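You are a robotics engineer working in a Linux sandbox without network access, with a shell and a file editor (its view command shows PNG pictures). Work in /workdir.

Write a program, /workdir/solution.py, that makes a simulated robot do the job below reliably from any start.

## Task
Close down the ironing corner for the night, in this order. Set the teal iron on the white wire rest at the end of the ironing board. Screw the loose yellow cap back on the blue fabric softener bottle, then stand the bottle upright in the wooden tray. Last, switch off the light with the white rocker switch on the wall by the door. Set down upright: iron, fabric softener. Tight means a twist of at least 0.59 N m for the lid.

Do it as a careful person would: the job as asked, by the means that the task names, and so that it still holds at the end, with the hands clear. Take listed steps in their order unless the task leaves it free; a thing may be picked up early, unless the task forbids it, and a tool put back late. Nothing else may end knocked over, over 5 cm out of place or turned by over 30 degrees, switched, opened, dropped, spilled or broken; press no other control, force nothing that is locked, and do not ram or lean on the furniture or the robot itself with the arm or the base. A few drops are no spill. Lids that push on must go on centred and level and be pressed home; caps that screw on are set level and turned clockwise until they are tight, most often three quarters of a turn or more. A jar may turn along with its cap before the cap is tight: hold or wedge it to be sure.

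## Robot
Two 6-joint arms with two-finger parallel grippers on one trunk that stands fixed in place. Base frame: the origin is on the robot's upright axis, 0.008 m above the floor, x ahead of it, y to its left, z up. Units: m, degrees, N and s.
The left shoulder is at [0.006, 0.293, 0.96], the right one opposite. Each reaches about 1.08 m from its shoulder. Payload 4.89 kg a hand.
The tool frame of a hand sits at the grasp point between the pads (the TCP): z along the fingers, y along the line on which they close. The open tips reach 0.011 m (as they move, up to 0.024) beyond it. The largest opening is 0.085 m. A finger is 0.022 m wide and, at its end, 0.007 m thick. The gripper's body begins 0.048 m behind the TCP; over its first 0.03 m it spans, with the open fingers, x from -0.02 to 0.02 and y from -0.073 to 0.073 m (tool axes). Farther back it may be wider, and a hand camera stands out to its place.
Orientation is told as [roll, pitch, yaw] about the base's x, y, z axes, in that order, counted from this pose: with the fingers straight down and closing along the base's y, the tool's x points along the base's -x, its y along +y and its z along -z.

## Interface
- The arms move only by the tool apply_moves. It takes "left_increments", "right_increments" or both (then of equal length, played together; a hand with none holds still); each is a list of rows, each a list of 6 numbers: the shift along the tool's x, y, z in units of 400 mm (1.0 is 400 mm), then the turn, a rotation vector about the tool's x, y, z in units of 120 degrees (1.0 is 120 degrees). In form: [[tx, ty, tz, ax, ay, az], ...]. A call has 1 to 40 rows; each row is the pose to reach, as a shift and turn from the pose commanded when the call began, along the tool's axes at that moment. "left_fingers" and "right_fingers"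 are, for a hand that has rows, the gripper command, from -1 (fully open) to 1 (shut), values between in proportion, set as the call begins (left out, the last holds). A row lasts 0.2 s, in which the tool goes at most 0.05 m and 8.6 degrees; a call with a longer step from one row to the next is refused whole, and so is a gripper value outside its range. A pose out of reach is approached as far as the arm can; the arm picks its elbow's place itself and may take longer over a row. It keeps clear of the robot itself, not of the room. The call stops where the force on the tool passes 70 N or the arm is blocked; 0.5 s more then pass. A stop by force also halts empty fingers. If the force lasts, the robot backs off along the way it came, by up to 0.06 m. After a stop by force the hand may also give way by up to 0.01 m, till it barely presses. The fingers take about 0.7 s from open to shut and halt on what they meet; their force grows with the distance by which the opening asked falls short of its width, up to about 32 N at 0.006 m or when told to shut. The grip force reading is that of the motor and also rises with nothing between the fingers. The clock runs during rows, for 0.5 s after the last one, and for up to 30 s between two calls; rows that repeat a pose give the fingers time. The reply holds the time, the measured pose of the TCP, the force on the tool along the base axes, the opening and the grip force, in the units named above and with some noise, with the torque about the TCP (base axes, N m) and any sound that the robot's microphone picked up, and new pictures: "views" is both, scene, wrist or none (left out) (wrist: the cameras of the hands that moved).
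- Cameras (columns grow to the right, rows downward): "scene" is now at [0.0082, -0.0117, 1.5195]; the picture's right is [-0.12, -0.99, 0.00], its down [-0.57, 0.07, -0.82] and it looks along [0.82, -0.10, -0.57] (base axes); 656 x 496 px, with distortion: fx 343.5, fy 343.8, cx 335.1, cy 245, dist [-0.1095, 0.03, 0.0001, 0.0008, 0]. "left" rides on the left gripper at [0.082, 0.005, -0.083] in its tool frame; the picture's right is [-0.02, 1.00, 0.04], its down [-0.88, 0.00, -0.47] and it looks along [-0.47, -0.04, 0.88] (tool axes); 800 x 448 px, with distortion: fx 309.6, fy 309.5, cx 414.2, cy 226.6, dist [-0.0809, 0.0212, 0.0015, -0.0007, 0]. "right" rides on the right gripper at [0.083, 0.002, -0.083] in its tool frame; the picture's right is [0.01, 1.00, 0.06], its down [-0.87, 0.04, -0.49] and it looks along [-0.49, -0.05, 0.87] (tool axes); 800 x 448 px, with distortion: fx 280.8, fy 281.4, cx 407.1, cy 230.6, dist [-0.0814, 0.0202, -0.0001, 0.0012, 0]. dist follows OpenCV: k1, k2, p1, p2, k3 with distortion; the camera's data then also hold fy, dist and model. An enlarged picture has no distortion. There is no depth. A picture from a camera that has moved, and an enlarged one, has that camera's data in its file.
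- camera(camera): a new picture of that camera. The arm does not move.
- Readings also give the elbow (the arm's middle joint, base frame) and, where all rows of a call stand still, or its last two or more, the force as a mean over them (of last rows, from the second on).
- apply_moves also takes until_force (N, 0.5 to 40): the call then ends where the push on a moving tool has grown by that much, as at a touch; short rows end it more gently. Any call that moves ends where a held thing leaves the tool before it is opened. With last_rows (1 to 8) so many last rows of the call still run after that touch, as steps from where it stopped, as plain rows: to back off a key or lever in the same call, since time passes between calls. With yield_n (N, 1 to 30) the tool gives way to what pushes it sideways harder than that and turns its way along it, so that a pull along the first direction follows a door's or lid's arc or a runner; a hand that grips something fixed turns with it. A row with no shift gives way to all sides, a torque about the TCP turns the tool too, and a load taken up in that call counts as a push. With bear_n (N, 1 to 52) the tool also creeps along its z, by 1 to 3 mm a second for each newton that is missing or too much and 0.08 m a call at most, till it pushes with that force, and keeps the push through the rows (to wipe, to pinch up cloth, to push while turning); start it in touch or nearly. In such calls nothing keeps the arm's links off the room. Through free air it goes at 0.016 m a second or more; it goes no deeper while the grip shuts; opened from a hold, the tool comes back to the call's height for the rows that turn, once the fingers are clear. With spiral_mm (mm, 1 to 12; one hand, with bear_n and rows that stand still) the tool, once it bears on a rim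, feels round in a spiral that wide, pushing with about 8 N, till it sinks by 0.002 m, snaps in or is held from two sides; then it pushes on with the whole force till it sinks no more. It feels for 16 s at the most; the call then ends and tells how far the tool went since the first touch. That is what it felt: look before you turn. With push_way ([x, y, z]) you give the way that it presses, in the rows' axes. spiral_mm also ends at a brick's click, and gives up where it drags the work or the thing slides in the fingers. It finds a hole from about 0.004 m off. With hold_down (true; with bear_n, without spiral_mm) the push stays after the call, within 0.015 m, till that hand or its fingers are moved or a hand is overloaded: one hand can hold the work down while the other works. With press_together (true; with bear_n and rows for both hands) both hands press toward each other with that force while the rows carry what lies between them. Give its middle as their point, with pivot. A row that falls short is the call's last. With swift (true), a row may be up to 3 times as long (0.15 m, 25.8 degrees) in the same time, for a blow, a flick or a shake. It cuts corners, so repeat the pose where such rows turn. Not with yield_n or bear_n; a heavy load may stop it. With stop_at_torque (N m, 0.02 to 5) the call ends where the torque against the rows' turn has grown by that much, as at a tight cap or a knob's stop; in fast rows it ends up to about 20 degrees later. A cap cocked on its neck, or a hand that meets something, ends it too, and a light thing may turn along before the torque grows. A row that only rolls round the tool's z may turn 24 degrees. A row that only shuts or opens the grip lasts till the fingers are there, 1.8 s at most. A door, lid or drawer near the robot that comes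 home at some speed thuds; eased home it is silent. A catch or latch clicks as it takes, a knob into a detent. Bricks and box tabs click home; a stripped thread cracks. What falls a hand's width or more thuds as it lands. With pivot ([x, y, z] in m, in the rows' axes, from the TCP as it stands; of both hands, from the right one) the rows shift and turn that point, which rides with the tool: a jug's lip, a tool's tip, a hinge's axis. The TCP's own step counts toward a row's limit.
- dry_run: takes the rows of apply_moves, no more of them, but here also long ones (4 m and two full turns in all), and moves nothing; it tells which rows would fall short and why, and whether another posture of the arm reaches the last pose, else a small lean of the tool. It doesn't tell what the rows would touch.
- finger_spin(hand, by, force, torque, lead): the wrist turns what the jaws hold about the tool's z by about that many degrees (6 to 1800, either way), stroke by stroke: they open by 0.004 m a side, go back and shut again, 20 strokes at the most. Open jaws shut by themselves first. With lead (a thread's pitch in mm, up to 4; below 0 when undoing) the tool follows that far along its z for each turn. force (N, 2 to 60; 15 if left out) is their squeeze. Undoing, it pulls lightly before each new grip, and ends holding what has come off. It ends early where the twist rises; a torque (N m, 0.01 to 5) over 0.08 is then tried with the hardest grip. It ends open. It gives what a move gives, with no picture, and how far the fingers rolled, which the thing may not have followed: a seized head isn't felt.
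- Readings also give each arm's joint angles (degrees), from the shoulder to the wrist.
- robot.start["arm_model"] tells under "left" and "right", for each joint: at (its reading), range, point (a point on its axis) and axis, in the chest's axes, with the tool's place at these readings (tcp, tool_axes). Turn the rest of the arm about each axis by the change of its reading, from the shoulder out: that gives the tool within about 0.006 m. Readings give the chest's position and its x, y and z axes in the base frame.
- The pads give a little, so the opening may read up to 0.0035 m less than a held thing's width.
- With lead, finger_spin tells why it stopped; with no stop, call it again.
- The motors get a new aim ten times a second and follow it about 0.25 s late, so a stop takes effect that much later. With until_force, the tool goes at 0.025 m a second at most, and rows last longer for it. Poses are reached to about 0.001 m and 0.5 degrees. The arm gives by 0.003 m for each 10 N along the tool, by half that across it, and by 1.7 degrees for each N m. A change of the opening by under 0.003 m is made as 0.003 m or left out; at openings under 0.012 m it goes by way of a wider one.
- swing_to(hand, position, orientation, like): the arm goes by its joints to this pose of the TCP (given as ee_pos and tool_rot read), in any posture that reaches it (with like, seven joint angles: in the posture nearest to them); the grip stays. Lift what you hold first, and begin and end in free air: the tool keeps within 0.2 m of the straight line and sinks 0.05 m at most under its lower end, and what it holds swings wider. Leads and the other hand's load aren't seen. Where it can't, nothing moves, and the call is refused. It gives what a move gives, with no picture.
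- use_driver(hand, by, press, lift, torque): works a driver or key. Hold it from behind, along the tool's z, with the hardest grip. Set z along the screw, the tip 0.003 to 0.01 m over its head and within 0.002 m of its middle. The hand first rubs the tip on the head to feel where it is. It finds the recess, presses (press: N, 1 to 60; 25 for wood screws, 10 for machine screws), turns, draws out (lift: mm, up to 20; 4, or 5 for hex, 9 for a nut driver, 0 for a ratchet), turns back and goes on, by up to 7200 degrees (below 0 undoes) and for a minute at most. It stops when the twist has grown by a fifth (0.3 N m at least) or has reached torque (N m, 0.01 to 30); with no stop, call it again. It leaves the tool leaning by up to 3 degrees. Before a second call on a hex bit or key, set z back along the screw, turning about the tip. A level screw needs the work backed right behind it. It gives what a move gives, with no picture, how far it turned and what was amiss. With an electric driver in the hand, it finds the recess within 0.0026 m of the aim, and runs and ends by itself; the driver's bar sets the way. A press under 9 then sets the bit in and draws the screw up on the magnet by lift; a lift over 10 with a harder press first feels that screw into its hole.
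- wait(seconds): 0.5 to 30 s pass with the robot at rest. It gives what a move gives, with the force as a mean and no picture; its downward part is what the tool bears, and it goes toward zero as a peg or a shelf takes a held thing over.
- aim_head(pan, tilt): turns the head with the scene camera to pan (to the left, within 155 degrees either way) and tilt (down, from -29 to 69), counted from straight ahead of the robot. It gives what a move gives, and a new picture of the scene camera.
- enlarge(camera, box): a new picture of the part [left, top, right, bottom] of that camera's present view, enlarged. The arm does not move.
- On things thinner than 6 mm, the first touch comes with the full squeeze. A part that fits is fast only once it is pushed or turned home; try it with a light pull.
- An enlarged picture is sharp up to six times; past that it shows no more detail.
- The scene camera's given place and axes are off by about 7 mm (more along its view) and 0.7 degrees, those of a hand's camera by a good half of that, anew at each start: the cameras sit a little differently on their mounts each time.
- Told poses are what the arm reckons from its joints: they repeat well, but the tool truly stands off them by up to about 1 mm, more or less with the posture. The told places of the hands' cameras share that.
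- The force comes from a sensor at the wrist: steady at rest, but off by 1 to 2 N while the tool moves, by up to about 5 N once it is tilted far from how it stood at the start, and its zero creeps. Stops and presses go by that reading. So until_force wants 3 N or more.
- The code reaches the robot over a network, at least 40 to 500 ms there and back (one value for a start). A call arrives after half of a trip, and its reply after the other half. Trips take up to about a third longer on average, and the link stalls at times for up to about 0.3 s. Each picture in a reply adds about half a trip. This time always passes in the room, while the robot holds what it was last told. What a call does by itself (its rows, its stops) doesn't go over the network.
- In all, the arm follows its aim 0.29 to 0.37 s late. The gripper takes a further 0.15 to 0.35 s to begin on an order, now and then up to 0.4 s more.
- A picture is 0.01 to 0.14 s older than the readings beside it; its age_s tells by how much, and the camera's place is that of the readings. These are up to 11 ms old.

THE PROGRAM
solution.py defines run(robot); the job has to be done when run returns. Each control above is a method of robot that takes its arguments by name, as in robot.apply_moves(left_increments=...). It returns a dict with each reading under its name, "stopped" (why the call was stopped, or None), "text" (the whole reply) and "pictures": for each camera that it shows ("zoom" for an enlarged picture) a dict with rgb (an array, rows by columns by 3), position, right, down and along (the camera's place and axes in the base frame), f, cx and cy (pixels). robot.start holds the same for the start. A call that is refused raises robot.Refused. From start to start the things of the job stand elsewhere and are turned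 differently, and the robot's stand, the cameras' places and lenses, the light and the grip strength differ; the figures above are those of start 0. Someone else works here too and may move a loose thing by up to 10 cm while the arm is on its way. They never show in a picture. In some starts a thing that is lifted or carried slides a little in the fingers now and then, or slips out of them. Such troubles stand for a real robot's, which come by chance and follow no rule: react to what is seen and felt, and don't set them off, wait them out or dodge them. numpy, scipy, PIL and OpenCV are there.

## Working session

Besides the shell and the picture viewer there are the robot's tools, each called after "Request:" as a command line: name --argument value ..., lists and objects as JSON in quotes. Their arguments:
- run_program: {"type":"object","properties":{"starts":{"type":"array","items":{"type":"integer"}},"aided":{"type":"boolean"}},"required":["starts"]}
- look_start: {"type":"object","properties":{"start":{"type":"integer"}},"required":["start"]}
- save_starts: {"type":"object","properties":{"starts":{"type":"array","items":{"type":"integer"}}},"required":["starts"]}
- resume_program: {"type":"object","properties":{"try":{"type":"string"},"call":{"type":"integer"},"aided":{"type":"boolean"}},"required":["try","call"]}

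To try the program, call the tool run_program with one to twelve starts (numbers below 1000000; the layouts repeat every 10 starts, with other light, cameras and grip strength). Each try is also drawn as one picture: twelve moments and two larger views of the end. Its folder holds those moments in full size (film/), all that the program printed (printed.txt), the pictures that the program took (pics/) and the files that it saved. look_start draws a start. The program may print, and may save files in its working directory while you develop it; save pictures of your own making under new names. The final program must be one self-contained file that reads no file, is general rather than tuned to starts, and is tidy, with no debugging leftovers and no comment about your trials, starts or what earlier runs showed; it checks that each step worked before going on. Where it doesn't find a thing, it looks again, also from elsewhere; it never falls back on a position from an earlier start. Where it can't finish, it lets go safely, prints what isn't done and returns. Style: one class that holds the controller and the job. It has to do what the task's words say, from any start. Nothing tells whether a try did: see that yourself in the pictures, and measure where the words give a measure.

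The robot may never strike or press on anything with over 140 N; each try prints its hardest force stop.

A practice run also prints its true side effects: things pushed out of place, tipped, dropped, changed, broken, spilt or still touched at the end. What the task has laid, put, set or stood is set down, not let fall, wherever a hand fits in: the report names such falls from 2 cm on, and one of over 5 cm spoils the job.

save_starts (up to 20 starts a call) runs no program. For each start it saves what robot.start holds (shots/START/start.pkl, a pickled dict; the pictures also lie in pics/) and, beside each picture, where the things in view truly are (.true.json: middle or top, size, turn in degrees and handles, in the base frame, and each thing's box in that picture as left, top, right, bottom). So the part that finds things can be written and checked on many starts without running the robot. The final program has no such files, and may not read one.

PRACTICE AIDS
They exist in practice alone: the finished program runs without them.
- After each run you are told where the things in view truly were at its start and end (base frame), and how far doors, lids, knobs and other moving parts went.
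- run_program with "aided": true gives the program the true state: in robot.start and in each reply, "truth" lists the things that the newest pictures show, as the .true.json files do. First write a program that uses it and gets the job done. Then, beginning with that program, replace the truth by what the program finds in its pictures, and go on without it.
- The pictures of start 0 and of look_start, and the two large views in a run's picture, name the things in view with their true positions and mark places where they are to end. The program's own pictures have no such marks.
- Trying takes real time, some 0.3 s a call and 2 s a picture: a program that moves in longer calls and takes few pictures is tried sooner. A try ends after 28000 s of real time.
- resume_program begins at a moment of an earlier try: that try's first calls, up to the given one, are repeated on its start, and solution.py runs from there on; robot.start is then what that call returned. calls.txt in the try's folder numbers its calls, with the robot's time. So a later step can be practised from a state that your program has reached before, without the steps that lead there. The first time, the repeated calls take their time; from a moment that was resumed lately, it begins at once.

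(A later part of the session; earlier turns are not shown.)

```bash
cd /workdir && cat parts/3_camera.py parts/4_things.py
```

```text
# ---------------------------------------------------------------- pictures

def colour_masks(rgb):
    """Which pixels have each thing's colour, once the picture's cast is taken out."""
    rgb = cv2.GaussianBlur(rgb.astype(np.float32), (0, 0), 0.7)
    coarse = rgb[::4, ::4].reshape(-1, 3) + 1
    pale = coarse[coarse.min(axis=1) >= np.percentile(coarse.min(axis=1), 75)]
    hue, strength, value = cv2.split(cv2.cvtColor(rgb / np.median(pale, axis=0), cv2.COLOR_RGB2HSV))
    chroma = strength * value
    yellow = (hue > 33) & (hue < 66) & (strength > 0.5) & (chroma + strength + np.minimum(hue - 41, 7) / 25 > 1.35)
    return {
        "iron": (hue > 160) & (hue < 204) & (strength > 0.17) & (chroma > 0.1),
        "bottle": (hue >= 204) & (hue < 245) & (strength > 0.45) & (chroma > 0.12),
        "cap": yellow,
        "tray": (hue > 24) & (hue < 50) & (strength > 0.36) & (chroma > 0.22) & ~yellow,
        "dark": (value < 0.3) & (chroma < 0.1),
    }


def make_view(camera, picture):
    """A picture with its lens and its camera's pose (right, down, along)."""
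    told = pose(picture["position"])
    axes = np.column_stack([picture["right"], picture["down"], picture["along"]])
    told[:3, :3] = Rotation.from_matrix(axes).as_matrix()
    rgb = np.ascontiguousarray(picture["rgb"], np.uint8)
    k1, k2, p1, p2, k3 = map(float, picture.get("dist", np.zeros(5)))
    squares = np.linspace(0, 4.5, 46)
    widest = squares[np.argmax(np.sqrt(squares) * np.polyval([k3, k2, k1, 1], squares))]
    return {
        "camera": camera,
        "rgb": rgb,
        "grey": np.log(cv2.cvtColor(rgb, cv2.COLOR_RGB2GRAY).astype(np.float32) + 10),
        "masks": colour_masks(rgb),
        "focal": np.array([picture["f"], picture.get("fy", picture["f"])], float),
        "centre": np.array([picture["cx"], picture["cy"]]) - 0.5,
        "lens": (k1, k2, k3, p1, p2, float(widest)),
        "told": told,
        "pose": told,
    }


def project(view, points):
    """Pixels and depths of points; points beside or behind the camera fall far outside."""
    local = (points - view["pose"][:3, 3]) @ view["pose"][:3, :3]
    depth = np.maximum(local[..., 2], 1e-3)
    x, y = local[..., 0] / depth, local[..., 1] / depth
    k1, k2, k3, p1, p2, widest = view["lens"]
    excess = np.sqrt(np.maximum((x * x + y * y) / widest, 1))
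    x, y = x / excess, y / excess
    square = x * x + y * y
    radial = 1 + square * (k1 + square * (k2 + square * k3))
    bent = np.stack([x * radial + 2 * p1 * x * y + p2 * (square + 2 * x * x),
                     y * radial + 2 * p2 * x * y + p1 * (square + 2 * y * y)], axis=-1)
    return bent * excess[..., None] * view["focal"] + view["centre"], depth


def sight_lines(view, pixels):
    """Unit directions of pixels in the camera's own axes."""
    flat = (np.reshape(pixels, (-1, 1, 2)) - view["centre"]) / view["focal"]
    dist = np.take(view["lens"], [0, 1, 3, 4, 2])
    flat = cv2.undistortPointsIter(flat, np.eye(3), dist, None, None, (cv2.TERM_CRITERIA_COUNT, 20, 0))
    return unit(np.column_stack([flat[:, 0], np.ones(len(flat))]))


def in_frame(view, pixels, border=2):
    rows, columns = view["rgb"].shape[:2]
    return np.all((pixels >= border) & (pixels < [columns - 1 - border, rows - 1 - border]), axis=-1)


def brightness(view, points):
    """Log brightness at points of any array shape, and which of them the view covers."""
    pixels = project(view, points)[0]
    return ndimage.map_coordinates(view["grey"], pixels.T[::-1], order=1, mode="nearest").T, in_frame(view, pixels)


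def match_features(views):
    """Features that two views both show: the two views' numbers and the two lines of sight."""
    sift = cv2.SIFT_create(1200, contrastThreshold=0.012)
    found = []
    for number, view in enumerate(views):
        keys, looks = sift.detectAndCompute(cv2.cvtColor(view["rgb"], cv2.COLOR_RGB2GRAY), None)
        if len(keys) > 10:
            lines = sight_lines(view, np.array([key.pt for key in keys]) - 0.25)
            found.append((number, lines, np.sqrt(looks / np.maximum(looks.sum(1, keepdims=True), 1))))
    numbers, lines = [], []
    for (one, lines1, looks1), (other, lines2, looks2) in itertools.combinations(found, 2):
        first, second = views[one]["told"], views[other]["told"]
        base = unit(second[:3, 3] - first[:3, 3])
        rays1, rays2 = lines1 @ first[:3, :3].T, lines2 @ second[:3, :3].T
        alike = looks1 @ looks2.T
        alike[np.abs(unit(np.cross(base, rays1)) @ rays2.T) > 0.06] = 0
        alike[(rays1 @ base)[:, None] < rays2 @ base] = 0
        best = alike.argmax(axis=1)
        runner_up, winner = np.partition(alike, -2, axis=1)[:, -2:].T
        sure = (alike.argmax(axis=0)[best] == np.arange(len(best))) & (1 - winner < 0.5 * (1 - runner_up))
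        if sure.sum() >= 8 and gap(first, second)[0] > 0.08:
            numbers += [(one, other)] * sure.sum()
            lines += zip(lines1[sure], lines2[best[sure]])
    return np.reshape(numbers, (-1, 2)).astype(int), np.reshape(lines, (-1, 2, 3))


def calibrate(views):
    """Corrections of the cameras' mounts that make the lines of sight of shared features meet."""
    numbers, lines = match_features(views)
    focal = np.array([min(view["focal"][0], 600) for view in views])[numbers[:, ::-1]]
    spread = np.array([[shift, shift, 2.5 * shift] + [np.radians(turn)] * 3 for shift, turn in MOUNT_SPREAD.values()])

    def mounts(values):
        return dict(zip(MOUNT_SPREAD, map(twist, values.reshape(-1, 6) * spread)))

    def misses(values, scale):
        mount = mounts(values)
        cameras = np.array([view["told"] @ mount[view["camera"]] for view in views])[numbers]
        rays = np.einsum("nkij,nkj->nki", cameras[..., :3, :3], lines)
        planes = np.cross(np.diff(cameras[..., :3, 3], axis=1), rays)
        noise = 0.4 * norm(norm(planes, axis=2) / focal, axis=1)
        return np.r_[values, softened(np.sum(planes[:, 0] * rays[:, 1], axis=1) / noise, scale)]

    values = np.zeros(spread.size)
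    for scale in (15, 4, 1):
        values = least_squares(misses, values, args=(scale,), max_nfev=12, ftol=1e-5).x
    return mounts(values)


# ---------------------------------------------------------------- the loose things

def loft(*sections):
    """Points (m) of level rings, each given by height, half length, half width (mm) and squareness."""
    return np.concatenate([CIRCLE / norm(CIRCLE, power, axis=1)[:, None] * [length, width, 0] + UP * height
                           for height, length, width, power in sections]) / 1000


def mirrored(*corners):
    """Points (m) of a shape from the corners (mm) of its one side."""
    return np.concatenate([corners, np.multiply(corners, [1, -1, 1])]) / 1000


# Each thing stands on its own x-y plane; x is its long way, on the iron from nose to heel.
COLOURED = {
    "iron": mirrored((-137, 2, 10), (-106, 14, 6), (-32, 33, 4), (14, 43, 4), (79, 51, 4), (134, 54, 7),
                     (140, 53, 42), (136, 27, 68), (40, 30, 75), (-100, 5, 66), (-42, 13, 148), (-31, 13, 148)),
    "bottle": loft((5, 53.5, 30, 2.8), (48, 54.7, 31, 2.8), (87, 50, 30, 2.6), (127, 54, 31, 2.6),
                   (167.5, 55, 31, 2.5), (193.5, 39, 27, 2.2), (237.5, 21, 21, 2)),
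    "cap": loft((0, 24, 24, 2), (34, 24, 24, 2), (36, 22, 22, 2)),
    "tray": loft((0, 121, 79, 40), (27, 121, 79, 40)),
}
SOLE_AND_HANDLE = mirrored((-140, 3, 0), (20, 50, 0), (140, 58, 0), (45, 15, 144), (125, 15, 135))
SOLID = dict(COLOURED, iron=np.concatenate([COLOURED["iron"], SOLE_AND_HANDLE]),
             bottle=np.concatenate([COLOURED["bottle"], loft((0, 50, 27, 2.8), (266, 25, 25, 2))])[::2])
# The height and the radius of a ball that lies well inside each thing's colour.
CORE = {"iron": (0.04, 0.025), "bottle": (0.16, 0.028), "cap": (0.018, 0.017), "tray": (0.014, 0.04)}
SEEN, WELL_SEEN = 0.7, 0.82


def lying(thing):
    return 45 < tilt_of(thing["pose"]) < 135


def beyond_hull(points, cloud):
    """How far points lie outside the convex hull of a flat cloud (negative inside)."""
    corners = cloud[cv2.convexHull(cloud.astype(np.float32), returnPoints=False)[:, 0]]
    normals = unit(np.roll(corners, -1, axis=0) - corners) @ [[0, -1], [1, 0]]
    return (points @ normals.T - np.sum(corners * normals, axis=1)).max(axis=1)


def covered(view, points, margin=0.0):
    """Mask of the pixels that the points' convex hull covers, grown by a margin (m)."""
    grown = points[:, None] + margin * np.concatenate([np.eye(3), -np.eye(3)])
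    pixels = np.clip(project(view, grown.reshape(-1, 3))[0], -3000, 3000)
    mask = np.zeros(view["rgb"].shape[:2], np.uint8)
    return cv2.fillConvexPoly(mask, cv2.convexHull(pixels.round().astype(np.int32)), 1) > 0


def hiding(view, name):
    """Mask of the robot's dark parts and of the other things, which may stand before this one."""
    others = np.any([mask for key, mask in view["masks"].items() if key != name], axis=0)
    return cv2.dilate(cv2.erode(others.astype(np.uint8), None, iterations=2), None, iterations=5) > 0


def patch(view, name, points, margin):
    """The thing's colour near the points: its convex hull and the free pixels of its outline."""
    mask = view["masks"][name] & covered(view, points, margin)
    mask = cv2.morphologyEx(mask.astype(np.uint8), cv2.MORPH_OPEN, None)
    if mask.sum() < 40 or project(view, points.mean(axis=0))[1] < 0.05:
        return None
    edge = np.concatenate(cv2.findContours(mask, cv2.RETR_EXTERNAL, cv2.CHAIN_APPROX_NONE)[0])[:, 0]
    hull, hidden = cv2.fillConvexPoly(mask, cv2.convexHull(edge), 1) > 0, hiding(view, name)
    edge = edge[beyond_hull(edge, edge) > -1.3]
    edge = np.concatenate([edge[::len(edge) // 60 + 1], edge[(edge @ CIRCLE[:, :2].T).argmax(axis=0)]])
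    edge = edge[in_frame(view, edge) & ~hidden[edge[:, 1], edge[:, 0]]]
    return {"view": view, "hull": hull, "hidden": hidden, "edge": edge} if len(edge) > 15 else None


def patches(views, name, things, margin):
    points = np.concatenate([apply(thing["pose"], COLOURED[name] * thing["size"]) for thing in things])
    return [found for view in views for found in [patch(view, name, points, margin)] if found]


def agreement(seen, name, thing):
    """How well the patches and the thing's shape cover each other, and how much of it shows (each 0 to 1)."""
    points, overlaps, shares = apply(thing["pose"], COLOURED[name] * thing["size"]), [0.0], [0.1]
    for found in seen:
        shape, hull = covered(found["view"], points), found["hull"]
        overlaps.append((shape & hull).sum() / (shape & ~found["hidden"] | hull).sum())
        shares.append(hull.sum() / max(hull.sum(), shape.sum()))
    return np.average(overlaps, weights=np.square(shares)), max(shares)


def likely_spots(views, name, spots):
    """The few spots, best first, over which the views show a thick patch of the thing's colour."""
    height, radius = CORE[name]
    votes = np.zeros(len(spots))
    for view in views:
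        pixels, depth = project(view, spots + UP * height)
        shown = in_frame(view, pixels)
        columns, rows = pixels[shown].round().astype(int).T
        inside = cv2.distanceTransform(view["masks"][name].astype(np.uint8), cv2.DIST_L2, 3)[rows, columns]
        against = (inside == 0) & ~hiding(view, name)[rows, columns]
        votes[shown] += np.minimum(inside * depth[shown] / view["focal"][0] / radius, 1) - 0.3 * against
    for _ in range(3):
        if votes.max() > 0.5:
            near = norm(spots - spots[votes.argmax()], axis=1) < 0.8 * np.ptp(COLOURED[name][:, 0])
            yield spots[near & (votes > 0.8 * votes.max())].mean(axis=0)
            votes[near] = 0


def fit_outline(seen, name, start, scale, shift=0.005, rise=0.0, tilt=0.0, turn=0.05, grow=0.0, stretch=0.0):
    """The pose and size that bring the thing's shape onto the patches' outlines.

    The last arguments tell how far each of them may differ from the start's.
    """
    spread = [shift, shift, rise, tilt, tilt, turn, grow, stretch, stretch]
    if name == "cap" and not lying(start):
        spread[5] = 0
    steps = np.diag(spread)[np.flatnonzero(spread)]
    origin = start["pose"][:3, 3]

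    def state(values):
        change = values @ steps
        return {"pose": shifted(twist(change) @ shifted(start["pose"], -origin), origin),
                "size": start["size"] * (1 + change[6] + np.r_[change[7:], 0])}

    def misses(values):
        thing, result = state(values), [values]
        points = apply(thing["pose"], COLOURED[name] * thing["size"])
        for found in seen:
            pixels, depth = project(found["view"], points)
            pixel = depth.mean() / found["view"]["focal"][0]
            noise = np.hypot(0.002 if found["view"]["camera"] == "scene" else 0.001, 0.7 * pixel)
            result.append(0.3 * softened((beyond_hull(found["edge"], pixels) + 0.7) * pixel / noise, scale))
        return np.concatenate(result)

    return state(least_squares(misses, np.zeros(len(steps)), max_nfev=20, ftol=1e-4).x)


def rated(views, name, thing):
    match, share = agreement(patches(views, name, [thing], CORE[name][1]), name, thing)
    return dict(thing, match=match, share=share)


def best_match(things):
    return max(things, key=lambda thing: thing["match"], default={"match": 0.0})


def match_thing(views, name, starts, **spread):
    """The best fit from these starts, rated by how well the views bear it out."""
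    seen = patches(views, name, starts, 1.5 * CORE[name][1])
    fits = [fit_outline(seen, name, start, 8, **dict(spread, grow=0, stretch=0)) for start in starts]
    thing = max(fits, key=lambda fit: agreement(seen, name, fit))
    for margin, scale in ((0.015, 3), (0.006, 1.5)):
        seen = patches(views, name, [thing], margin)
        thing = fit_outline(seen, name, dict(thing, size=starts[0]["size"]), scale, **spread)
    return rated(views, name, thing)


def find_thing(views, name, spots, size, **spread):
    """The best fit of the thing standing over one of the spots."""
    turns = {"iron": range(0, 360, 45), "cap": [0]}.get(name, range(0, 180, 45))
    fits = []
    for spot in likely_spots(views, name, spots):
        if best_match(fits)["match"] < WELL_SEEN:
            starts = [{"pose": pose(spot, turn), "size": size} for turn in turns]
            fits.append(match_thing(views, name, starts, shift=0.05, turn=1.0, **spread))
    return best_match(fits)
```

```bash
cd /workdir && cat parts/5_fixtures.py; cat dev/build.sh dev/hook_base.py
```

```text
# ---------------------------------------------------------------- the wire rest and the switch

def stroke(start, end, light, dark):
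    """Pairs of a light and a dark point along a line, each so far to its left (all in mm)."""
    way = np.subtract(end, start)
    line, left = np.linspace(start, end, int(norm(way) / 4) + 1), unit(np.array([-way[1], way[0]]))
    return np.stack([line + light * left, line + dark * left], axis=1) @ np.eye(2, 3) / 1000


def panel(half_width, half_height):
    corners = np.multiply([(1, 1), (-1, 1), (-1, -1), (1, -1), (1, 1)], (half_width, half_height))
    return np.concatenate([stroke(start, end, step, -step)
                           for start, end in zip(corners, corners[1:]) for step in (1, 2.5, 5)])


WIRES = ([((-61, -120), (-61, 120))] + [((-55, y), (55, y)) for y in (-100, -33, 33, 100)]
         + [((-35, 143 * side), (55, 150 * side)) for side in (-1, 1)])
REST_PATTERN = np.concatenate([stroke(start, end, 0, side) for start, end in WIRES for side in (-8, -4, 4, 8)])
ROCKER_FACE = 0.008
SWITCH_PATTERN = np.concatenate([panel(35, 57)] + 2 * [panel(8, 14) + ROCKER_FACE * UP])


def search_pattern(views, pattern, planes, half_size, turns):
    """The pose, in one of the planes and at one of the turns, at which the views show the pattern best."""
    step, best = 0.003, (-np.inf, None)
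    grid = np.mgrid[-half_size[0]:half_size[0]:step, -half_size[1]:half_size[1]:step, 0:1].T[0].astype(np.float32)
    middle = int(norm(pattern, axis=-1).max() / step) + 2
    for plane in planes:
        relief = np.zeros(grid.shape[:2], np.float32)
        for view in views:
            grey, shown = brightness(view, apply(plane, grid))
            relief += np.tanh((grey - cv2.GaussianBlur(grey, (0, 0), 2)) / 0.03) * shown
        for turn in turns:
            kernel = np.zeros((2 * middle + 1,) * 2, np.float32)
            cells = np.round(apply(pose(heading=turn), pattern) / step).astype(int) + middle
            np.add.at(kernel, (cells[..., 1], cells[..., 0]), [1, -1])
            _, score, _, (column, row) = cv2.minMaxLoc(cv2.filter2D(relief, -1, kernel))
            if score > best[0]:
                best = score, plane @ pose(grid[row, column], turn)
    return best[1]


def fit_pattern(views, pattern, start, turn=0.0):
    """The pattern's exact pose near the start, or None unless it is clearly seen from two places."""
    def placed(values):
        return shifted(start @ pose(heading=turn * values[3]), 0.004 * values[:3])

    def contrast(view, values, soft):
        grey, shown = brightness(view, apply(placed(values), pattern))
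        return np.mean(np.tanh((grey[:, 0] - grey[:, 1]) / soft) * shown[:, 0])

    values = minimize(lambda values: -sum(contrast(view, values, 0.2) for view in views), np.zeros(4),
                      method="Nelder-Mead", options={"initial_simplex": np.eye(5, 4), "xatol": 0.03, "maxfev": 200}).x
    eyes = [view["pose"][:3, 3] for view in views if contrast(view, values, 0.05) > 0.45]
    return placed(values) if eyes and norm(np.ptp(eyes, axis=0)) > 0.08 else None
#!/bin/bash
cd /workdir
if [ "$1" = final ]; then cat parts/[0-8]*.py > solution.py; else cat parts/[0-8]*.py dev/debug_tail.py $1 > solution.py; fi
python3 -m py_compile solution.py && wc -l solution.py

def _restore(job,px,run):
    job.__dict__.update(_p.load(open(f'/workdir/runs/{run}/job.pkl','rb')))
    job.boxes += [(job.board, *box) for box in BOARD_BOXES];job.walls += [(job.switch, *box) for box in WALL_BOXES]
    job.turn_head(0,40)
    job.things.setdefault('cap',{'size':np.ones(3),'pose':job.board@pose((.34,.1,0))})
    job.overview()
    for n,k in _N.items():
        t=px.T.get(k)
        if t: job.things[n]=job.stood(n,dict(job.things[n],pose=pose(t.get('centre',t.get('top')),t['yaw'])))
```

```bash
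cd /workdir && sed -n 1,330p parts/6_job.py
```

```text
# ---------------------------------------------------------------- the job

# Hand poses as position, heading and pitch; the last of each hand is where it waits.
LOOKOUTS = {
    "left": [((0.42, 0.25, 1.30), -70, 85), ((0.48, 0.14, 1.29), 60, 80), ((0.48, 0.26, 1.30), 135, 95),
             ((0.50, 0.28, 1.29), -10, 55), ((0.33, 0.32, 1.45), 0, 90)],
    "right": [((0.36, -0.16, 1.31), 45, 80), ((0.36, -0.10, 1.31), 150, 90), ((0.42, -0.04, 1.30), 55, 55),
              ((0.35, -0.13, 1.34), -50, 85), ((0.32, -0.22, 1.46), -10, 75)],
}
PARKED = {hand: hand_pose(*places[-1]) for hand, places in LOOKOUTS.items()}
WORKSPACE = np.mgrid[0.2:1.2:0.02, -0.7:0.8:0.02, 0.75:1.02:0.02].reshape(3, -1).T

# The board's frame lies over the middle of the rest, level with the board's top, with x along the board.
BOARD_BOXES = [((0.06, -0.19, -0.04), (1.2, 0.19, 0)), ((-0.065, -0.155, -0.03), (0.06, 0.155, -0.019))]
WALL_BOXES = [((-3, -3, -1), (3, 3, 0.003)), ((-3, -3, -1), (-0.1, 3, 0.025)), ((-3, 0.2, -1), (-0.22, 0.36, 0.08))]
BOARD_SPOTS = np.mgrid[-0.06:1.2:0.01, -0.2:0.21:0.01, 0:1].reshape(3, -1).T
REST_DROP, WIRE_DROP, TRAY_FLOOR = 0.019, 0.021, 0.006
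NECK_TOP, CAP_SEAT, CAP_GRIP = 0.263, 0.231, 0.026

IRON_SEATS = pose((-0.008, 0, -REST_DROP), np.array([-90, 90]))
CAP_GRASPS = hand_pose(CAP_GRIP * UP, np.arange(0, 360, 15))
GRIP_WIDTH = {"iron": 0.029, "bottle": 0.046, "cap": 0.049, "body": 0.064}
CARRY_HEIGHTS = {0.02: 0, 0.047: 0.4, 0.07: 5, 0.19: 7, 0.29: 8}
TRAVEL_HEIGHTS = {0.36: 0, 0.44: 0.4, 0.28: 0.8, 0: 1.2}
STAND_OFF, RETREAT = 0.1, 0.065
BLOCKED = 100.0


class IroningCorner:
    """Controls the robot and closes down the ironing corner."""

    def __init__(self, robot):
        self.robot = robot
        self.state = robot.start
        self.aim = {hand: self.measured(hand) for hand in HANDS}
        self.held = {hand: None for hand in HANDS}
        self.mounts = {camera: np.eye(4) for camera in MOUNT_SPREAD}
        self.boxes = [(np.eye(4), (-0.08, -0.1, 0), (0.1, 0.1, 1.62))]
        self.walls = [(np.eye(4), (-1, -2, 0), (-0.35, 2, 3))]
        self.things = {}
        self.snags = {hand: [] for hand in HANDS}
        self.board = self.switch = self.head_view = None
        self.surveys = 0
        self.cap_handled = self.cap_tight = self.light_off = False
        self.survey_views = [self.view_of(camera, picture) for camera, picture in robot.start["pictures"].items()]

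    # ------------------------------------------------------------ moving

    def call(self, control, **arguments):
        reply = getattr(self.robot, control)(**arguments)
        if "left_ee_pos" in reply:
            self.state = reply
        return reply

    def measured(self, hand):
        turn = Rotation.from_euler("xyz", self.state[hand + "_tool_rot"], degrees=True)
        return twist(np.r_[self.state[hand + "_ee_pos"], turn.as_rotvec()]) @ pose(nod=180)

    def width(self, hand):
        return self.state[hand + "_grip_width"]

    def settle(self, hand):
        """Lets the arm come to rest and takes the commanded pose anew from the readings."""
        self.call("wait", seconds=0.5)
        self.aim[hand] = self.measured(hand)

    def play(self, hand, tools, **options):
        """Goes through the tool poses; gives the reason if the robot stopped early."""
        for part in np.array_split(tools, (len(tools) + 21) // 22):
            steps = inv(self.aim[hand]) @ part
            turns = Rotation.from_matrix(steps[:, :3, :3]).as_rotvec(degrees=True)
            rows = np.column_stack([steps[:, :3, 3] / 0.4, turns / 120]).round(6).tolist()
            stopped = self.call("apply_moves", **{hand + "_increments": rows}, **options)["stopped"]
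            self.aim[hand] = part[-1]
            distance, angle = gap(self.aim[hand], self.measured(hand))
            if stopped or "bear_n" in options:
                self.settle(hand)
                return stopped
            if distance > 0.012 or angle > 6:
                self.settle(hand)
                self.snags[hand].append(part[-1])
                raise RuntimeError(f"the {hand} arm fell short")
        return None

    def move(self, hand, *corners):
        """Moves through free air; a heavy load goes slowly enough to stop where it touches."""
        for corner in corners:
            if not np.allclose(corner, self.aim[hand], atol=3e-4):
                held = self.held[hand]
                guard = {"until_force": 5} if held and held["weight"] else {}
                stopped = self.play(hand, leg(hand, self.aim[hand], corner, 0.015 if held else 0.03), **guard)
                self.check_hold(hand, hanging=True)
                if stopped:
                    self.snags[hand].append(self.aim[hand])
                    raise RuntimeError(f"the {hand} arm stopped ({stopped})")

    def feel(self, hand, goal, force):
        """Moves slowly toward the goal; tells whether it met something on the way."""
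        stopped = self.play(hand, leg(hand, self.aim[hand], goal, 0.004), until_force=force)
        self.check_hold(hand)
        return bool(stopped)

    def dwell(self, hand, rows, **options):
        self.play(hand, np.array([self.aim[hand]] * rows), **options)

    def grip(self, hand, opening):
        self.dwell(hand, 2, **{hand + "_fingers": 1 - 2 * opening / FULL_OPENING})

    def load(self, hand):
        """The weight that hangs on a hand which holds something."""
        return self.held[hand]["tare"] - self.state[hand + "_ft_force"][2]

    def check_hold(self, hand, hanging=False):
        """Keeps track of what the hand holds, and makes sure that it is still there."""
        held = self.held[hand]
        if held:
            self.things[held["name"]]["pose"] = self.aim[hand] @ held["pose"]
            if self.width(hand) < 0.5 * held["width"]:
                self.held[hand] = None
                raise RuntimeError(f"the {held['name']} slipped out of the fingers")
            if hanging and held["weight"] and self.load(hand) < 0.4 * held["weight"]:
                raise RuntimeError(f"the {held['name']} no longer hangs in the fingers")

    # ------------------------------------------------------------ planning

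    def balls(self, hand, tools, opening):
        """Joint angles, and centres and radii of the balls that wrap the arm, for a stack of tool poses."""
        joints, corners = arm_posture(hand, tools)
        (links, link_radii), (fingers, finger_radii) = link_balls(corners), hand_balls(opening)
        return joints, np.concatenate([links, apply(tools, fingers)], axis=1), np.r_[link_radii, finger_radii]

    def body(self, name):
        return SOLID[name] * self.things[name]["size"]

    def outline(self, name):
        return apply(self.things[name]["pose"], self.body(name))

    def crowding(self, points, radii, ignore, boxes=(), placed=None):
        """For each thing and box, the cost of each set of balls being near it; placed supposes other poses."""
        poses = {name: thing["pose"] for name, thing in self.things.items()} | (placed or {})
        distances = [body_distance(apply(inv(poses[name]), points), self.body(name))
                     for name in poses if name not in ignore]
        distances += [box_distance(apply(inv(frame), points), low, high) for frame, low, high in boxes]
        return [tightness((distance - radii).min(axis=-1)) for distance in distances]

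    def troubles(self, hand, tools, ignore=None, other=None, placed=None):
        """What each tool pose costs, a row for the arm's posture and for each obstacle to the arm or its load."""
        held = self.held[hand]
        joints, centres, radii = self.balls(hand, tools, self.width(hand))
        spare = np.minimum(joints - JOINT_RANGE[0], JOINT_RANGE[1] - joints).min(axis=1)
        rows = [2 * np.maximum(1 - spare / 25, 0) ** 2 + BLOCKED * (spare < 0)]
        rows += [10.0 * (norm((tools - snag) * [1, 1, 1, 10], axis=(1, 2)) < 0.4) for snag in self.snags[hand]]
        rows += self.crowding(centres, radii, [held["name"] if held else ignore], self.boxes + self.walls, placed)
        if held:
            load = apply(tools @ held["pose"], self.body(held["name"]))
            rows += self.crowding(load, -0.004, [held["name"]], self.walls)
        other = self.aim[partner(hand)] if other is None else other
        _, others, other_radii = self.balls(partner(hand), other[None], FULL_OPENING)
        apart = (cdist(centres.reshape(-1, 3), others[0]) - other_radii).min(axis=1).reshape(len(tools), -1)
        return np.array(rows + [tightness((apart - radii).min(axis=1))])

    def cost(self, hand, tools, ignore=None, **supposed):
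        """How awkward and tight each tool pose is; BLOCKED or more where it can't be."""
        return self.troubles(hand, tools.reshape(-1, 4, 4), ignore, **supposed).sum(axis=0).reshape(tools.shape[:-2])

    def reach_cost(self, hand, tools, name, **supposed):
        """The cost of coming at the named thing along the fingers; an idle other hand counts as parked."""
        if not self.held[partner(hand)]:
            supposed.setdefault("other", PARKED[partner(hand)])
        stages = np.array([tools, backed(tools, STAND_OFF / 2), backed(tools, STAND_OFF), shifted(tools, 0.05 * UP)])
        return self.cost(hand, stages, name, **supposed).max(axis=0)

    def route(self, hand, goal):
        """Corners of the best way to a pose: an empty hand goes over the things, a load stays low."""
        start, held = self.aim[hand], self.held[hand]
        level = 0 if self.board is None else self.board[2, 3]
        if held:
            level += start[2, 3] - self.outline(held["name"])[:, 2].min()
        options = []
        for lift, effort in (CARRY_HEIGHTS if held else TRAVEL_HEIGHTS).items():
            first, last = (shifted(end, max(level + lift - end[2, 3], 0) * UP) for end in (start, goal))
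            across = leg(hand, first, last, 0.01)
            middle = across[(len(across) - 1) // 2]
            options.append((effort, [first, last, goal]))
            places = [first[:3, 3], last[:3, 3], *(middle[:3, 3] + 0.11 * CIRCLE[::4])]
            options += [(effort + 0.5, [first, shifted(turned, place - turned[:3, 3]), last, goal])
                        for turned in (middle, first, last) for place in places]
        ends = np.array([start, goal])
        at_ends = np.minimum(self.troubles(hand, ends), [np.inf, BLOCKED / 5])
        lowest, best = BLOCKED / 2, None
        for effort, corners in sorted(options, key=lambda option: option[0]):
            if effort < lowest:
                tools = np.concatenate([leg(hand, *pair, 0.02) for pair in zip([start] + corners, corners)])
                excused = (at_ends[:, None] * (cdist(tools[:, :3, 3], ends[:, :3, 3]) < 0.06)).max(axis=2)
                effort += np.maximum(self.troubles(hand, tools) - excused, 0).sum(axis=0).max()
                if effort < lowest:
                    lowest, best = effort, corners
        if best is None:
            self.snags[hand].append(goal)
            raise RuntimeError(f"the {hand} arm has no free way")
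        return best

    def travel(self, hand, goal):
        if not np.allclose(goal, self.aim[hand], atol=0.005):
            self.move(hand, *self.route(hand, goal))

    def grasps(self, name):
        """Tool poses, in the thing's frame, by which it can be carried, and how much each is disliked."""
        scale = self.things[name]["size"][2]
        if name == "iron":
            heading, pitch, lean = combinations((0, 180), (75, 90, 105, 120), (-24, -12, 0, 12, 24))
            handle = np.array([0.01, 0, 0.124]) * scale
            return hand_pose(handle, heading, pitch, lean), abs(pitch - 90) / 20 + abs(lean) / 8
        if name == "bottle":
            heading, pitch = combinations(range(0, 360, 15), (15, 33, 50, 70, 90))
            return hand_pose(0.248 * scale * UP, heading, pitch), abs(pitch - 70) / 100
        heading, pitch = combinations((0, 180), range(5, 360, 10))
        return backed(hand_pose(0.018 * scale * UP, heading, pitch), 0.011), np.zeros(len(pitch))

    def holds(self):
        """Tool poses, in the bottle's frame, that hold its body across its flat sides."""
        heading, pitch = combinations((0, 180), (20, 30, 40))
        return pose(heading=heading) @ hand_pose(np.array([-0.018, 0, 0.145]) * self.things["bottle"]["size"], 0, pitch)

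    def goal_costs(self, name, hand, grasps, goals, dislikes):
        """For each goal and each grasp, the cost of putting the thing there."""
        crowded = sum(self.crowding(apply(goals, self.body(name)), -0.004, [name, "tray"], self.walls))
        places = goals[:, None] @ grasps
        rolled = (wrist_roll(hand, places) / 150) ** 2
        return (dislikes + crowded)[:, None] + rolled + self.reach_cost(hand, places, name)

    def plan_move(self, name, goals, dislikes):
        """The hand, the grasp and the goal with which the thing is best moved."""
        grasps, awkward = self.grasps(name)
        picks, places = self.things[name]["pose"] @ grasps, goals[:, None] @ grasps
        totals = [awkward + self.reach_cost(hand, picks, name) + self.goal_costs(name, hand, grasps, goals, dislikes)
                  + abs(wrist_roll(hand, places) - wrist_roll(hand, picks)) / 200 for hand in HANDS]
        hand, goal, grasp = np.unravel_index(np.argmin(totals), np.shape(totals))
        if np.min(totals) >= BLOCKED:
            raise RuntimeError(f"no hand can bring the {name} to its place")
        return HANDS[hand], grasps[grasp], goals[goal]

    def capping_costs(self, spots):
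        """For each pose of the bottle and each hold of the right hand, the cost of capping it there."""
        scale = self.things["bottle"]["size"][2]
        holds = spots[:, None] @ self.holds()
        necks = apply(spots, (CAP_SEAT + CAP_GRIP) * scale * UP)
        rough = (self.reach_cost("right", holds, "bottle")
                 + self.cost("left", hand_pose(necks + RETREAT * UP), "bottle", other=PARKED["right"])[:, None]
                 + sum(self.crowding(apply(spots, self.body("bottle")), -0.004, ["bottle"]))[:, None])
        costs = np.full(rough.shape, np.inf)
        picks = self.things["cap"]["pose"] @ CAP_GRASPS
        for spot, hold in zip(*np.unravel_index(np.argsort(rough, axis=None), rough.shape)):
            if rough[spot, hold] >= min(costs.min() + 0.5, BLOCKED):
                break
            supposed = {"other": holds[spot, hold], "placed": {"bottle": spots[spot]}}
            turning = self.cost("left", hand_pose(necks[spot], np.arange(-90, 61, 30)), "bottle", **supposed)
            picking = self.reach_cost("left", picks, "cap", **supposed)
            costs[spot, hold] = rough[spot, hold] + turning.max() + picking.min()
        return costs

    # ------------------------------------------------------------ looking

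    def view_of(self, camera, picture):
        """The picture as a view, with the mount corrected and the arms masked out."""
        view = make_view(camera, picture)
        view["pose"] = view["told"] @ self.mounts[camera]
        arms = np.zeros(view["grey"].shape, np.uint8)
        for hand in HANDS:
            _, centres, radii = self.balls(hand, self.measured(hand)[None], self.width(hand))
            for pixel, depth, radius in zip(*project(view, centres[0]), radii):
                if depth > 2 * radius > 0.08:
                    cv2.circle(arms, tuple(map(int, pixel)), int(radius / depth * view["focal"][0]), 1, -1)
        for name, mask in view["masks"].items():
            mask[arms > 0] = name == "dark"
        if camera == "scene" and "dist" in picture:
            self.head_view = view
        return view

    def look(self, hand):
        self.call("wait", seconds=0.5)
        return self.view_of(hand, self.call("camera", camera=hand)["pictures"][hand])

    def turn_head(self, pan, tilt):
        return self.view_of("scene", self.call("aim_head", pan=float(pan), tilt=float(tilt))["pictures"]["scene"])

    def zoom(self, points):
        """An enlarged view of the points from the head."""
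        pixels = np.clip(project(self.head_view, points)[0], 20, np.array(self.head_view["grey"].shape[::-1]) - 20)
        box = np.r_[pixels.min(axis=0) - 20, pixels.max(axis=0) + 20].astype(int).tolist()
        return self.view_of("scene", self.call("enlarge", camera="scene", box=box)["pictures"]["zoom"])

    def overview(self):
        return self.zoom(np.concatenate([self.outline(name) for name in self.things]))

    def tray_room(self, points):
        """How far points lie inside the tray's outer rim, seen from above."""
        corner = self.body("tray").max(axis=0)
        return inset(points, self.things["tray"]["pose"], -corner, corner)

    def stood(self, name, thing):
        """The thing at rest on whatever is under it; a tumbled cap stays on its side or its top."""
        place, nod = thing["pose"][:3, 3], 90 * round(tilt_of(thing["pose"]) / 90)
        level = self.board[2, 3] - apply(pose(nod=nod), SOLID[name] * thing["size"])[:, 2].min()
        if apply(inv(self.board), place)[0] < 0.03:
            level -= REST_DROP
        elif name != "tray" and self.tray_room(place) > 0:
            level += TRAY_FLOOR
        return dict(thing, pose=pose((*place[:2], level), yaw_of(thing["pose"] @ pose(nod=-nod)), nod=nod))

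    def observe(self, views, focus=None):
        """Brings the things up to date; tells for each one that was seen whether it has moved."""
        moved = {}
        for name in self.things.keys() - {held["name"] for held in self.held.values() if held}:
            known = rated(views, name, self.stood(name, self.things[name]))
            thing = match_thing(views, name, [known])
            if thing["match"] < WELL_SEEN:
                found = find_thing(views, name, apply(self.board, BOARD_SPOTS), known["size"], rise=0.004)
                if found["match"] > thing["match"] + 0.04:
                    thing = match_thing(views, name, [self.stood(name, found)])
            if thing["match"] > SEEN and thing["share"] > 0.3:
                shift = norm(apply(thing["pose"], SOLID[name]) - apply(known["pose"], SOLID[name]), axis=1).max()
                moved[name] = shift > 0.012 and (thing["match"] - known["match"]) * thing["share"] > 0.07
                self.things[name] = thing if moved[name] or name == focus else known
        return moved

    def side_views(self, hand, name, count):
        """Views of a thing that the hand takes from different sides."""
```

```bash
cd /workdir && sed -n 331,700p parts/6_job.py
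```

```text
        heading, pitch = combinations(range(0, 360, 20), (50, 70))
        centre = self.things[name]["pose"][:3, 3]
        tools = backed(hand_pose([*centre[:2], self.board[2, 3] + 0.24], heading, pitch), 0.14)
        costs, views = self.cost(hand, tools) + abs(wrist_roll(hand, tools)) / 200, []
        costs += (pitch == (70 if name == "bottle" else 50))
        while len(views) < count and costs.min() < BLOCKED:
            best = costs.argmin()
            self.travel(hand, tools[best])
            views.append(self.look(hand))
            costs[np.cos(np.radians(heading - heading[best])) > 0.4] = BLOCKED
        return views

    def scene_changed(self, hand, focus=None):
        """Looks with the hand and the head; tells whether anything has moved or the focus doesn't show."""
        moved = self.observe([self.look(hand), self.overview()], focus)
        return any(moved.values()) or bool(focus) and focus not in moved

    def search(self, name):
        """Makes sure where a thing is, looking from other sides if the head doesn't see it."""
        if name in self.observe([self.overview()]):
            return
        for hand in HANDS:
            if not self.held[hand]:
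                views = self.side_views(hand, name, 3)
                self.travel(hand, PARKED[hand])
                if name in self.observe(views + [self.look(hand), self.turn_head(0, 40)], name):
                    return
        raise RuntimeError(f"the {name} isn't to be seen")

    # ------------------------------------------------------------ handling

    def approach(self, hand, name, grasp):
        """Comes at a thing in stages, with a look at each; tells whether the fingers got round it."""
        self.travel(hand, backed(self.things[name]["pose"] @ grasp, STAND_OFF))
        self.settle(hand)
        if self.scene_changed(hand, name):
            return False
        tool = self.things[name]["pose"] @ grasp
        for distance in (0.055, 0):
            if self.feel(hand, backed(tool, distance), 6) or self.scene_changed(hand):
                self.move(hand, backed(tool, STAND_OFF))
                return False
        return True

    def take(self, name, plan, width):
        """Grasps a thing as the plan says, planning anew whenever things have moved; gives the hand and the goal."""
        for _ in range(4):
            hand, grasp, goal = plan()
            if not self.held[partner(hand)]:
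                self.travel(partner(hand), PARKED[partner(hand)])
            if self.approach(hand, name, grasp):
                tare = self.state[hand + "_ft_force"][2]
                self.grip(hand, 0)
                if abs(self.width(hand) - width * self.things[name]["size"][1]) < 0.008:
                    self.held[hand] = {"name": name, "pose": inv(grasp), "width": self.width(hand),
                                       "from": self.aim[hand], "tare": tare, "weight": 0.0}
                    return hand, goal
                self.release(hand)
            self.search(name)
        raise RuntimeError(f"the {name} can't be grasped")

    def lift(self, hand):
        """Lifts what the hand holds a little and makes sure that it hangs there."""
        held = self.held[hand]
        held["weight"] = 0.0
        self.move(hand, shifted(self.aim[hand], 0.02 * UP))
        if held["name"] != "cap":
            self.call("wait", seconds=0.5)
            held["weight"] = max(self.load(hand), 6)
            self.check_hold(hand, hanging=True)

    def set_down(self, hand):
        """Lowers what the hand holds until something bears it, and lets go."""
        name = self.held[hand]["name"]
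        depth = (self.things[name]["pose"] - self.stood(name, self.things[name])["pose"])[2, 3] + 0.025
        if not self.feel(hand, shifted(self.aim[hand], -depth * UP), max(self.load(hand) + 1, 4)):
            raise RuntimeError(f"nothing bears the {name}")
        self.release(hand)

    def release(self, hand):
        self.held[hand] = None
        self.grip(hand, FULL_OPENING)
        self.move(hand, backed(self.aim[hand], RETREAT))

    def relocate(self, name, goals, hover):
        """Moves a thing to the best of its goals, which are worked out anew as things move."""
        hand, goal = self.take(name, lambda: self.plan_move(name, *goals()), GRIP_WIDTH[name])
        grasp = inv(self.held[hand]["pose"])
        self.lift(hand)
        for _ in range(4):
            self.travel(hand, shifted(goal @ grasp, hover * UP))
            if not self.scene_changed(hand):
                break
            places, dislikes = goals()
            goal = places[self.goal_costs(name, hand, grasp[None], places, dislikes).argmin()]
        self.set_down(hand)
        self.scene_changed(hand, name)

    def withdraw(self, hand, anywhere):
        """Parks the hand. It sets its load down right there if the board is free, else where it took it."""
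        self.check_hold(hand)
        held = self.held[hand]
        if held and gap(self.aim[hand], held["from"])[0] > 0.008:
            name = held["name"]
            points = apply(self.stood(name, self.things[name])["pose"], self.body(name))
            overhang = np.maximum(-inset(points, self.board, *BOARD_BOXES[0]), 0).mean()
            if not anywhere and (overhang > 0.005 or sum(self.crowding(points, -0.004, [name])) >= BLOCKED):
                self.lift(hand)
                self.travel(hand, shifted(held["from"], 0.04 * UP))
            self.set_down(hand)
        elif self.width(hand) < 0.08:
            self.release(hand)
        self.travel(hand, PARKED[hand])

    def attempt(self, words, step, *arguments):
        try:
            step(*arguments)
        except (RuntimeError, self.robot.Refused) as trouble:
            print(f"Trying to {words}: {trouble}.")

    def clear_hands(self):
        """Empties and parks both hands, and has a look at how things stand."""
        for anywhere in (False, False, True):
            for hand in sorted(HANDS, key=lambda side: -self.aim[side][2, 3]):
                self.attempt(f"withdraw the {hand} hand", self.withdraw, hand, anywhere)
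        if self.things and not self.light_off:
            self.observe([self.overview()])

    # ------------------------------------------------------------ the steps

    def survey(self):
        """Looks round, calibrates the cameras and finds the things, the board and the switch."""
        aside = (0, 1, -1)[self.surveys % 3]
        self.surveys += 1
        views = self.survey_views
        recent = slice(len(views) * (self.surveys > 1), None)
        for hand, places in LOOKOUTS.items():
            for position, heading, pitch in places:
                lookout = hand_pose(position, heading - 20 * abs(aside), pitch - 10 * aside)
                self.travel(hand, shifted(lookout, (0, 0.03 * aside, 0)))
                views.append(self.look(hand))
        views.append(self.turn_head(20 * aside, 40))
        self.mounts = calibrate(views)
        for view in views:
            view["pose"] = view["told"] @ self.mounts[view["camera"]]
        found = {}
        for name in COLOURED:
            sizing = {"stretch": 0.1} if name == "tray" else {"grow": 0.03}
            found[name] = find_thing(views[recent], name, WORKSPACE, np.ones(3), rise=0.05, **sizing)
            if found[name]["match"] < SEEN:
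                raise RuntimeError(f"the {name} isn't to be seen")
        foot = np.mean([thing["pose"][:3, 3] for thing in found.values()], axis=0)
        plane = pose((0.65, 0, foot[2] - WIRE_DROP))
        rough = search_pattern(views, REST_PATTERN, [plane], (0.55, 0.7), range(0, 360, 3))
        rest = fit_pattern(views, REST_PATTERN, rough, turn=1.5)
        if rest is None or box_distance(apply(inv(rest), foot), *BOARD_BOXES[0]) > 0.05:
            raise RuntimeError("the wire rest isn't to be seen")
        board = shifted(rest, WIRE_DROP * UP)
        facing = board @ pose(heading=0 if inv(board)[1, 3] > 0 else 180)
        walls = [facing @ pose((0, -distance, 0.33), lean=-90) for distance in np.arange(0.2, 0.6, 0.008)]
        wall_views = [view for view in views if view["camera"] != "left"]
        rough = search_pattern(wall_views, SWITCH_PATTERN, walls, (0.55, 0.2), [0])
        views.append(self.zoom(apply(rough, SWITCH_PATTERN[:, 0])))
        self.switch = fit_pattern(views, SWITCH_PATTERN, rough)
        if self.switch is None:
            raise RuntimeError("the switch isn't to be seen")
        self.board, self.things = board, found
        self.boxes += [(board, *box) for box in BOARD_BOXES]
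        self.walls += [(self.switch, *box) for box in WALL_BOXES]
        if aside:
            self.turn_head(0, 40)

    def rest_iron(self):
        self.search("iron")
        self.relocate("iron", lambda: (self.board @ IRON_SEATS, np.zeros(2)), REST_DROP + 0.02)

    def work_spots(self):
        """Free places on the board where both hands get at the bottle, with their costs."""
        spots = self.board @ pose_grid(np.arange(0.145, 0.5, 0.035), np.linspace(-0.12, 0.12, 9), range(0, 180, 15))
        spots = spots[inset(apply(spots, self.body("bottle")), self.board, *BOARD_BOXES[0]).min(axis=1) > 0.025]
        costs = self.capping_costs(spots).min(axis=1)
        best = np.argsort(costs)[:8]
        return np.concatenate([spots[best], spots[best] @ pose(heading=180)]), np.tile(costs[best], 2)

    def plan_hold(self):
        costs = self.capping_costs(self.things["bottle"]["pose"][None])[0]
        if costs.min() >= BLOCKED:
            raise RuntimeError("the hands don't both get at the bottle")
        return "right", self.holds()[costs.argmin()], None

    def plan_cap(self):
        picks = self.things["cap"]["pose"] @ CAP_GRASPS
        costs = self.reach_cost("left", picks, "cap") + (wrist_roll("left", picks) / 150) ** 2
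        if costs.min() >= BLOCKED:
            raise RuntimeError("the left hand doesn't get at the cap")
        return "left", CAP_GRASPS[costs.argmin()], None

    def turned_cap(self, change):
        """The cap as it would come to rest after this change in its own frame."""
        return self.stood("cap", dict(self.things["cap"], pose=self.things["cap"]["pose"] @ change))

    def rolled_spots(self):
        rolled = self.turned_cap(pose(nod=-90))["pose"]
        goals = pose(rolled[:3, 3], np.arange(0, 360, 30)) @ shifted(rolled, -rolled[:3, 3])
        return goals, np.zeros(len(goals))

    def feel_cap_top(self):
        """Tells by touch whether a cap that stands on end has its closed top up."""
        hand, grasp, _ = self.plan_cap()
        tool = self.things["cap"]["pose"] @ grasp
        self.travel(partner(hand), PARKED[partner(hand)])
        self.travel(hand, backed(tool, STAND_OFF))
        self.grip(hand, 0)
        touched = self.feel(hand, backed(tool, 0.018), 4)
        self.move(hand, backed(tool, STAND_OFF))
        self.grip(hand, FULL_OPENING)
        return touched

    def right_cap(self):
        """Looks how the cap has come to lie, and rolls it by quarter turns until its mouth is down."""
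        self.things["cap"]["pose"] = pose(self.outline("cap").mean(axis=0))
        sides = pose(heading=np.arange(0, 180, 45), nod=90) @ pose(-0.018 * UP)
        starts = [self.turned_cap(change) for change in (pose(), *sides)]
        self.things["cap"] = match_thing(self.side_views("left", "cap", 3), "cap", starts, shift=0.02, turn=1.0)
        for _ in range(4):
            if not lying(self.things["cap"]):
                if self.feel_cap_top():
                    return
                self.things["cap"] = self.turned_cap(pose(nod=180))
            self.relocate("cap", self.rolled_spots, 0.02)
        raise RuntimeError("the cap can't be turned mouth down")

    def close_bottle(self):
        self.search("bottle")
        self.search("cap")
        if self.cap_handled:
            self.right_cap()
        if self.capping_costs(self.things["bottle"]["pose"][None]).min() > self.work_spots()[1].min() + 3:
            self.relocate("bottle", self.work_spots, 0.02)
        self.take("bottle", self.plan_hold, GRIP_WIDTH["body"])
        views = self.side_views("left", "bottle", 2)
        bottle = match_thing(views, "bottle", [self.things["bottle"]], rise=0.002, tilt=0.02)
        if bottle["match"] < SEEN:
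            raise RuntimeError("the bottle's neck isn't to be seen")
        self.take("cap", self.plan_cap, GRIP_WIDTH["cap"])
        self.cap_handled = True
        self.seat_cap("left", apply(bottle["pose"], NECK_TOP * bottle["size"] * UP))
        self.tighten_cap("left")

    def seat_cap(self, hand, mouth):
        """Brings the cap level over the bottle's mouth and feels it down over the neck."""
        tools = pose(mouth, np.arange(0, 360, 15)) @ inv(self.held[hand]["pose"])
        on_rim = tools[np.argmin(self.cost(hand, shifted(tools, 0.025 * UP)) + (wrist_roll(hand, tools) / 100) ** 2)]
        self.travel(hand, shifted(on_rim, 0.025 * UP))
        for spiral in (6, 11):
            touched = self.feel(hand, shifted(on_rim, -0.042 * UP), 4)
            seated = max(on_rim[2, 3], self.aim[hand][2, 3]) - 0.014
            if self.aim[hand][2, 3] > seated:
                self.dwell(hand, 5, bear_n=10, spiral_mm=spiral)
            if touched and self.aim[hand][2, 3] <= seated:
                self.dwell(hand, 10, bear_n=10)
                return
            self.move(hand, shifted(on_rim, 0.025 * UP))
        raise RuntimeError("the cap doesn't go over the neck")

    def tighten_cap(self, hand):
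        """Turns the seated cap until it is tight; if it binds at once, it is backed off and started anew."""
        self.held[hand], rolled = None, 0.0
        for torque in (0.8, 0.7, 0.7):
            if self.cap_tight:
                self.call("finger_spin", hand=hand, by=-180, force=25, lead=-3)
            reply = self.call("finger_spin", hand=hand, by=720, force=15, torque=torque, lead=3)
            rolled += reply["fingers rolled"]
            self.cap_tight = "torque asked" in (reply["stopped"] or "")
            if self.cap_tight and rolled > 120:
                break
        self.settle(hand)
        self.release(hand)
        if not self.cap_tight:
            raise RuntimeError("the cap doesn't get tight")
        del self.things["cap"]

    def tray_spots(self):
        """Places for the bottle in the tray, disliked the more the nearer they are to its rim."""
        spots = self.things["tray"]["pose"] @ pose_grid((0, -0.035, 0.035), (0, -0.025, 0.025), range(0, 360, 30))
        room = self.tray_room(apply(spots, self.body("bottle"))).min(axis=1)
        best = room > min(0.015, room.max() - 0.005)
        return shifted(spots[best], TRAY_FLOOR * UP), (0.025 / room[best]) ** 2

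    def stow_bottle(self):
        self.search("tray")
        self.search("bottle")
        self.relocate("bottle", self.tray_spots, 0.047 - TRAY_FLOOR)

    def press_rocker(self, hand, below, force):
        """Presses the rocker so far below its middle with the edge of the shut fingers."""
        turn, pitch = combinations((-20, -10, 0, 10, 20), (25, 35, 50))
        spot, out = apply(self.switch, (0, below, ROCKER_FACE)), self.switch[:3, 2]
        tools = hand_pose(spot, yaw_of(self.switch) - 90 + turn, pitch) @ pose((0.011, 0, -0.024))
        costs = self.cost(hand, tools) + self.cost(hand, shifted(tools, 0.08 * out))
        tool = tools[np.argmin(costs + abs(turn) / 20 + pitch / 8)]
        self.travel(hand, shifted(tool, 0.08 * out))
        self.settle(hand)
        self.move(hand, shifted(tool, 0.025 * out))
        self.feel(hand, shifted(tool, -0.025 * out), force)
        self.move(hand, shifted(tool, 0.08 * out))

    def switch_off(self):
        lit = self.overview()["rgb"].mean()
        self.grip("right", 0)
        for below, force in ((0.009, 12), (0.012, 25), (0.007, 42), (-0.009, 25)):
            self.press_rocker("right", below, force)
            self.light_off = self.overview()["rgb"].mean() < 0.6 * lit
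            if self.light_off:
                self.grip("right", FULL_OPENING)
                return
        raise RuntimeError("the light stays on")

    # ------------------------------------------------------------ the whole

    def iron_rests(self):
        return np.all(np.abs(apply(inv(self.board @ IRON_SEATS[0]), self.outline("iron"))[:, :2]) < (0.17, 0.075))

    def open_steps(self):
        known = self.board is not None
        steps = [
            ("find the things", known, self.survey),
            ("set the iron on the wire rest", known and self.iron_rests(), self.rest_iron),
            ("screw the cap on the bottle", self.cap_tight, self.close_bottle),
            ("stand the bottle in the tray", known and self.tray_room(self.outline("bottle")).min() > 0, self.stow_bottle),
            ("switch off the light", self.light_off, self.switch_off),
        ]
        return [(words, step) for words, done, step in steps if not done]

    def run(self):
        for _ in range(12):
            if self.open_steps():
                self.attempt(*self.open_steps()[0])
                self.clear_hands()
        left = [words for words, _ in self.open_steps()]
        print("Not done: " + "; ".join(left) + "." if left else "The ironing corner is closed down.")


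def run(robot):
    IroningCorner(robot).run()
```

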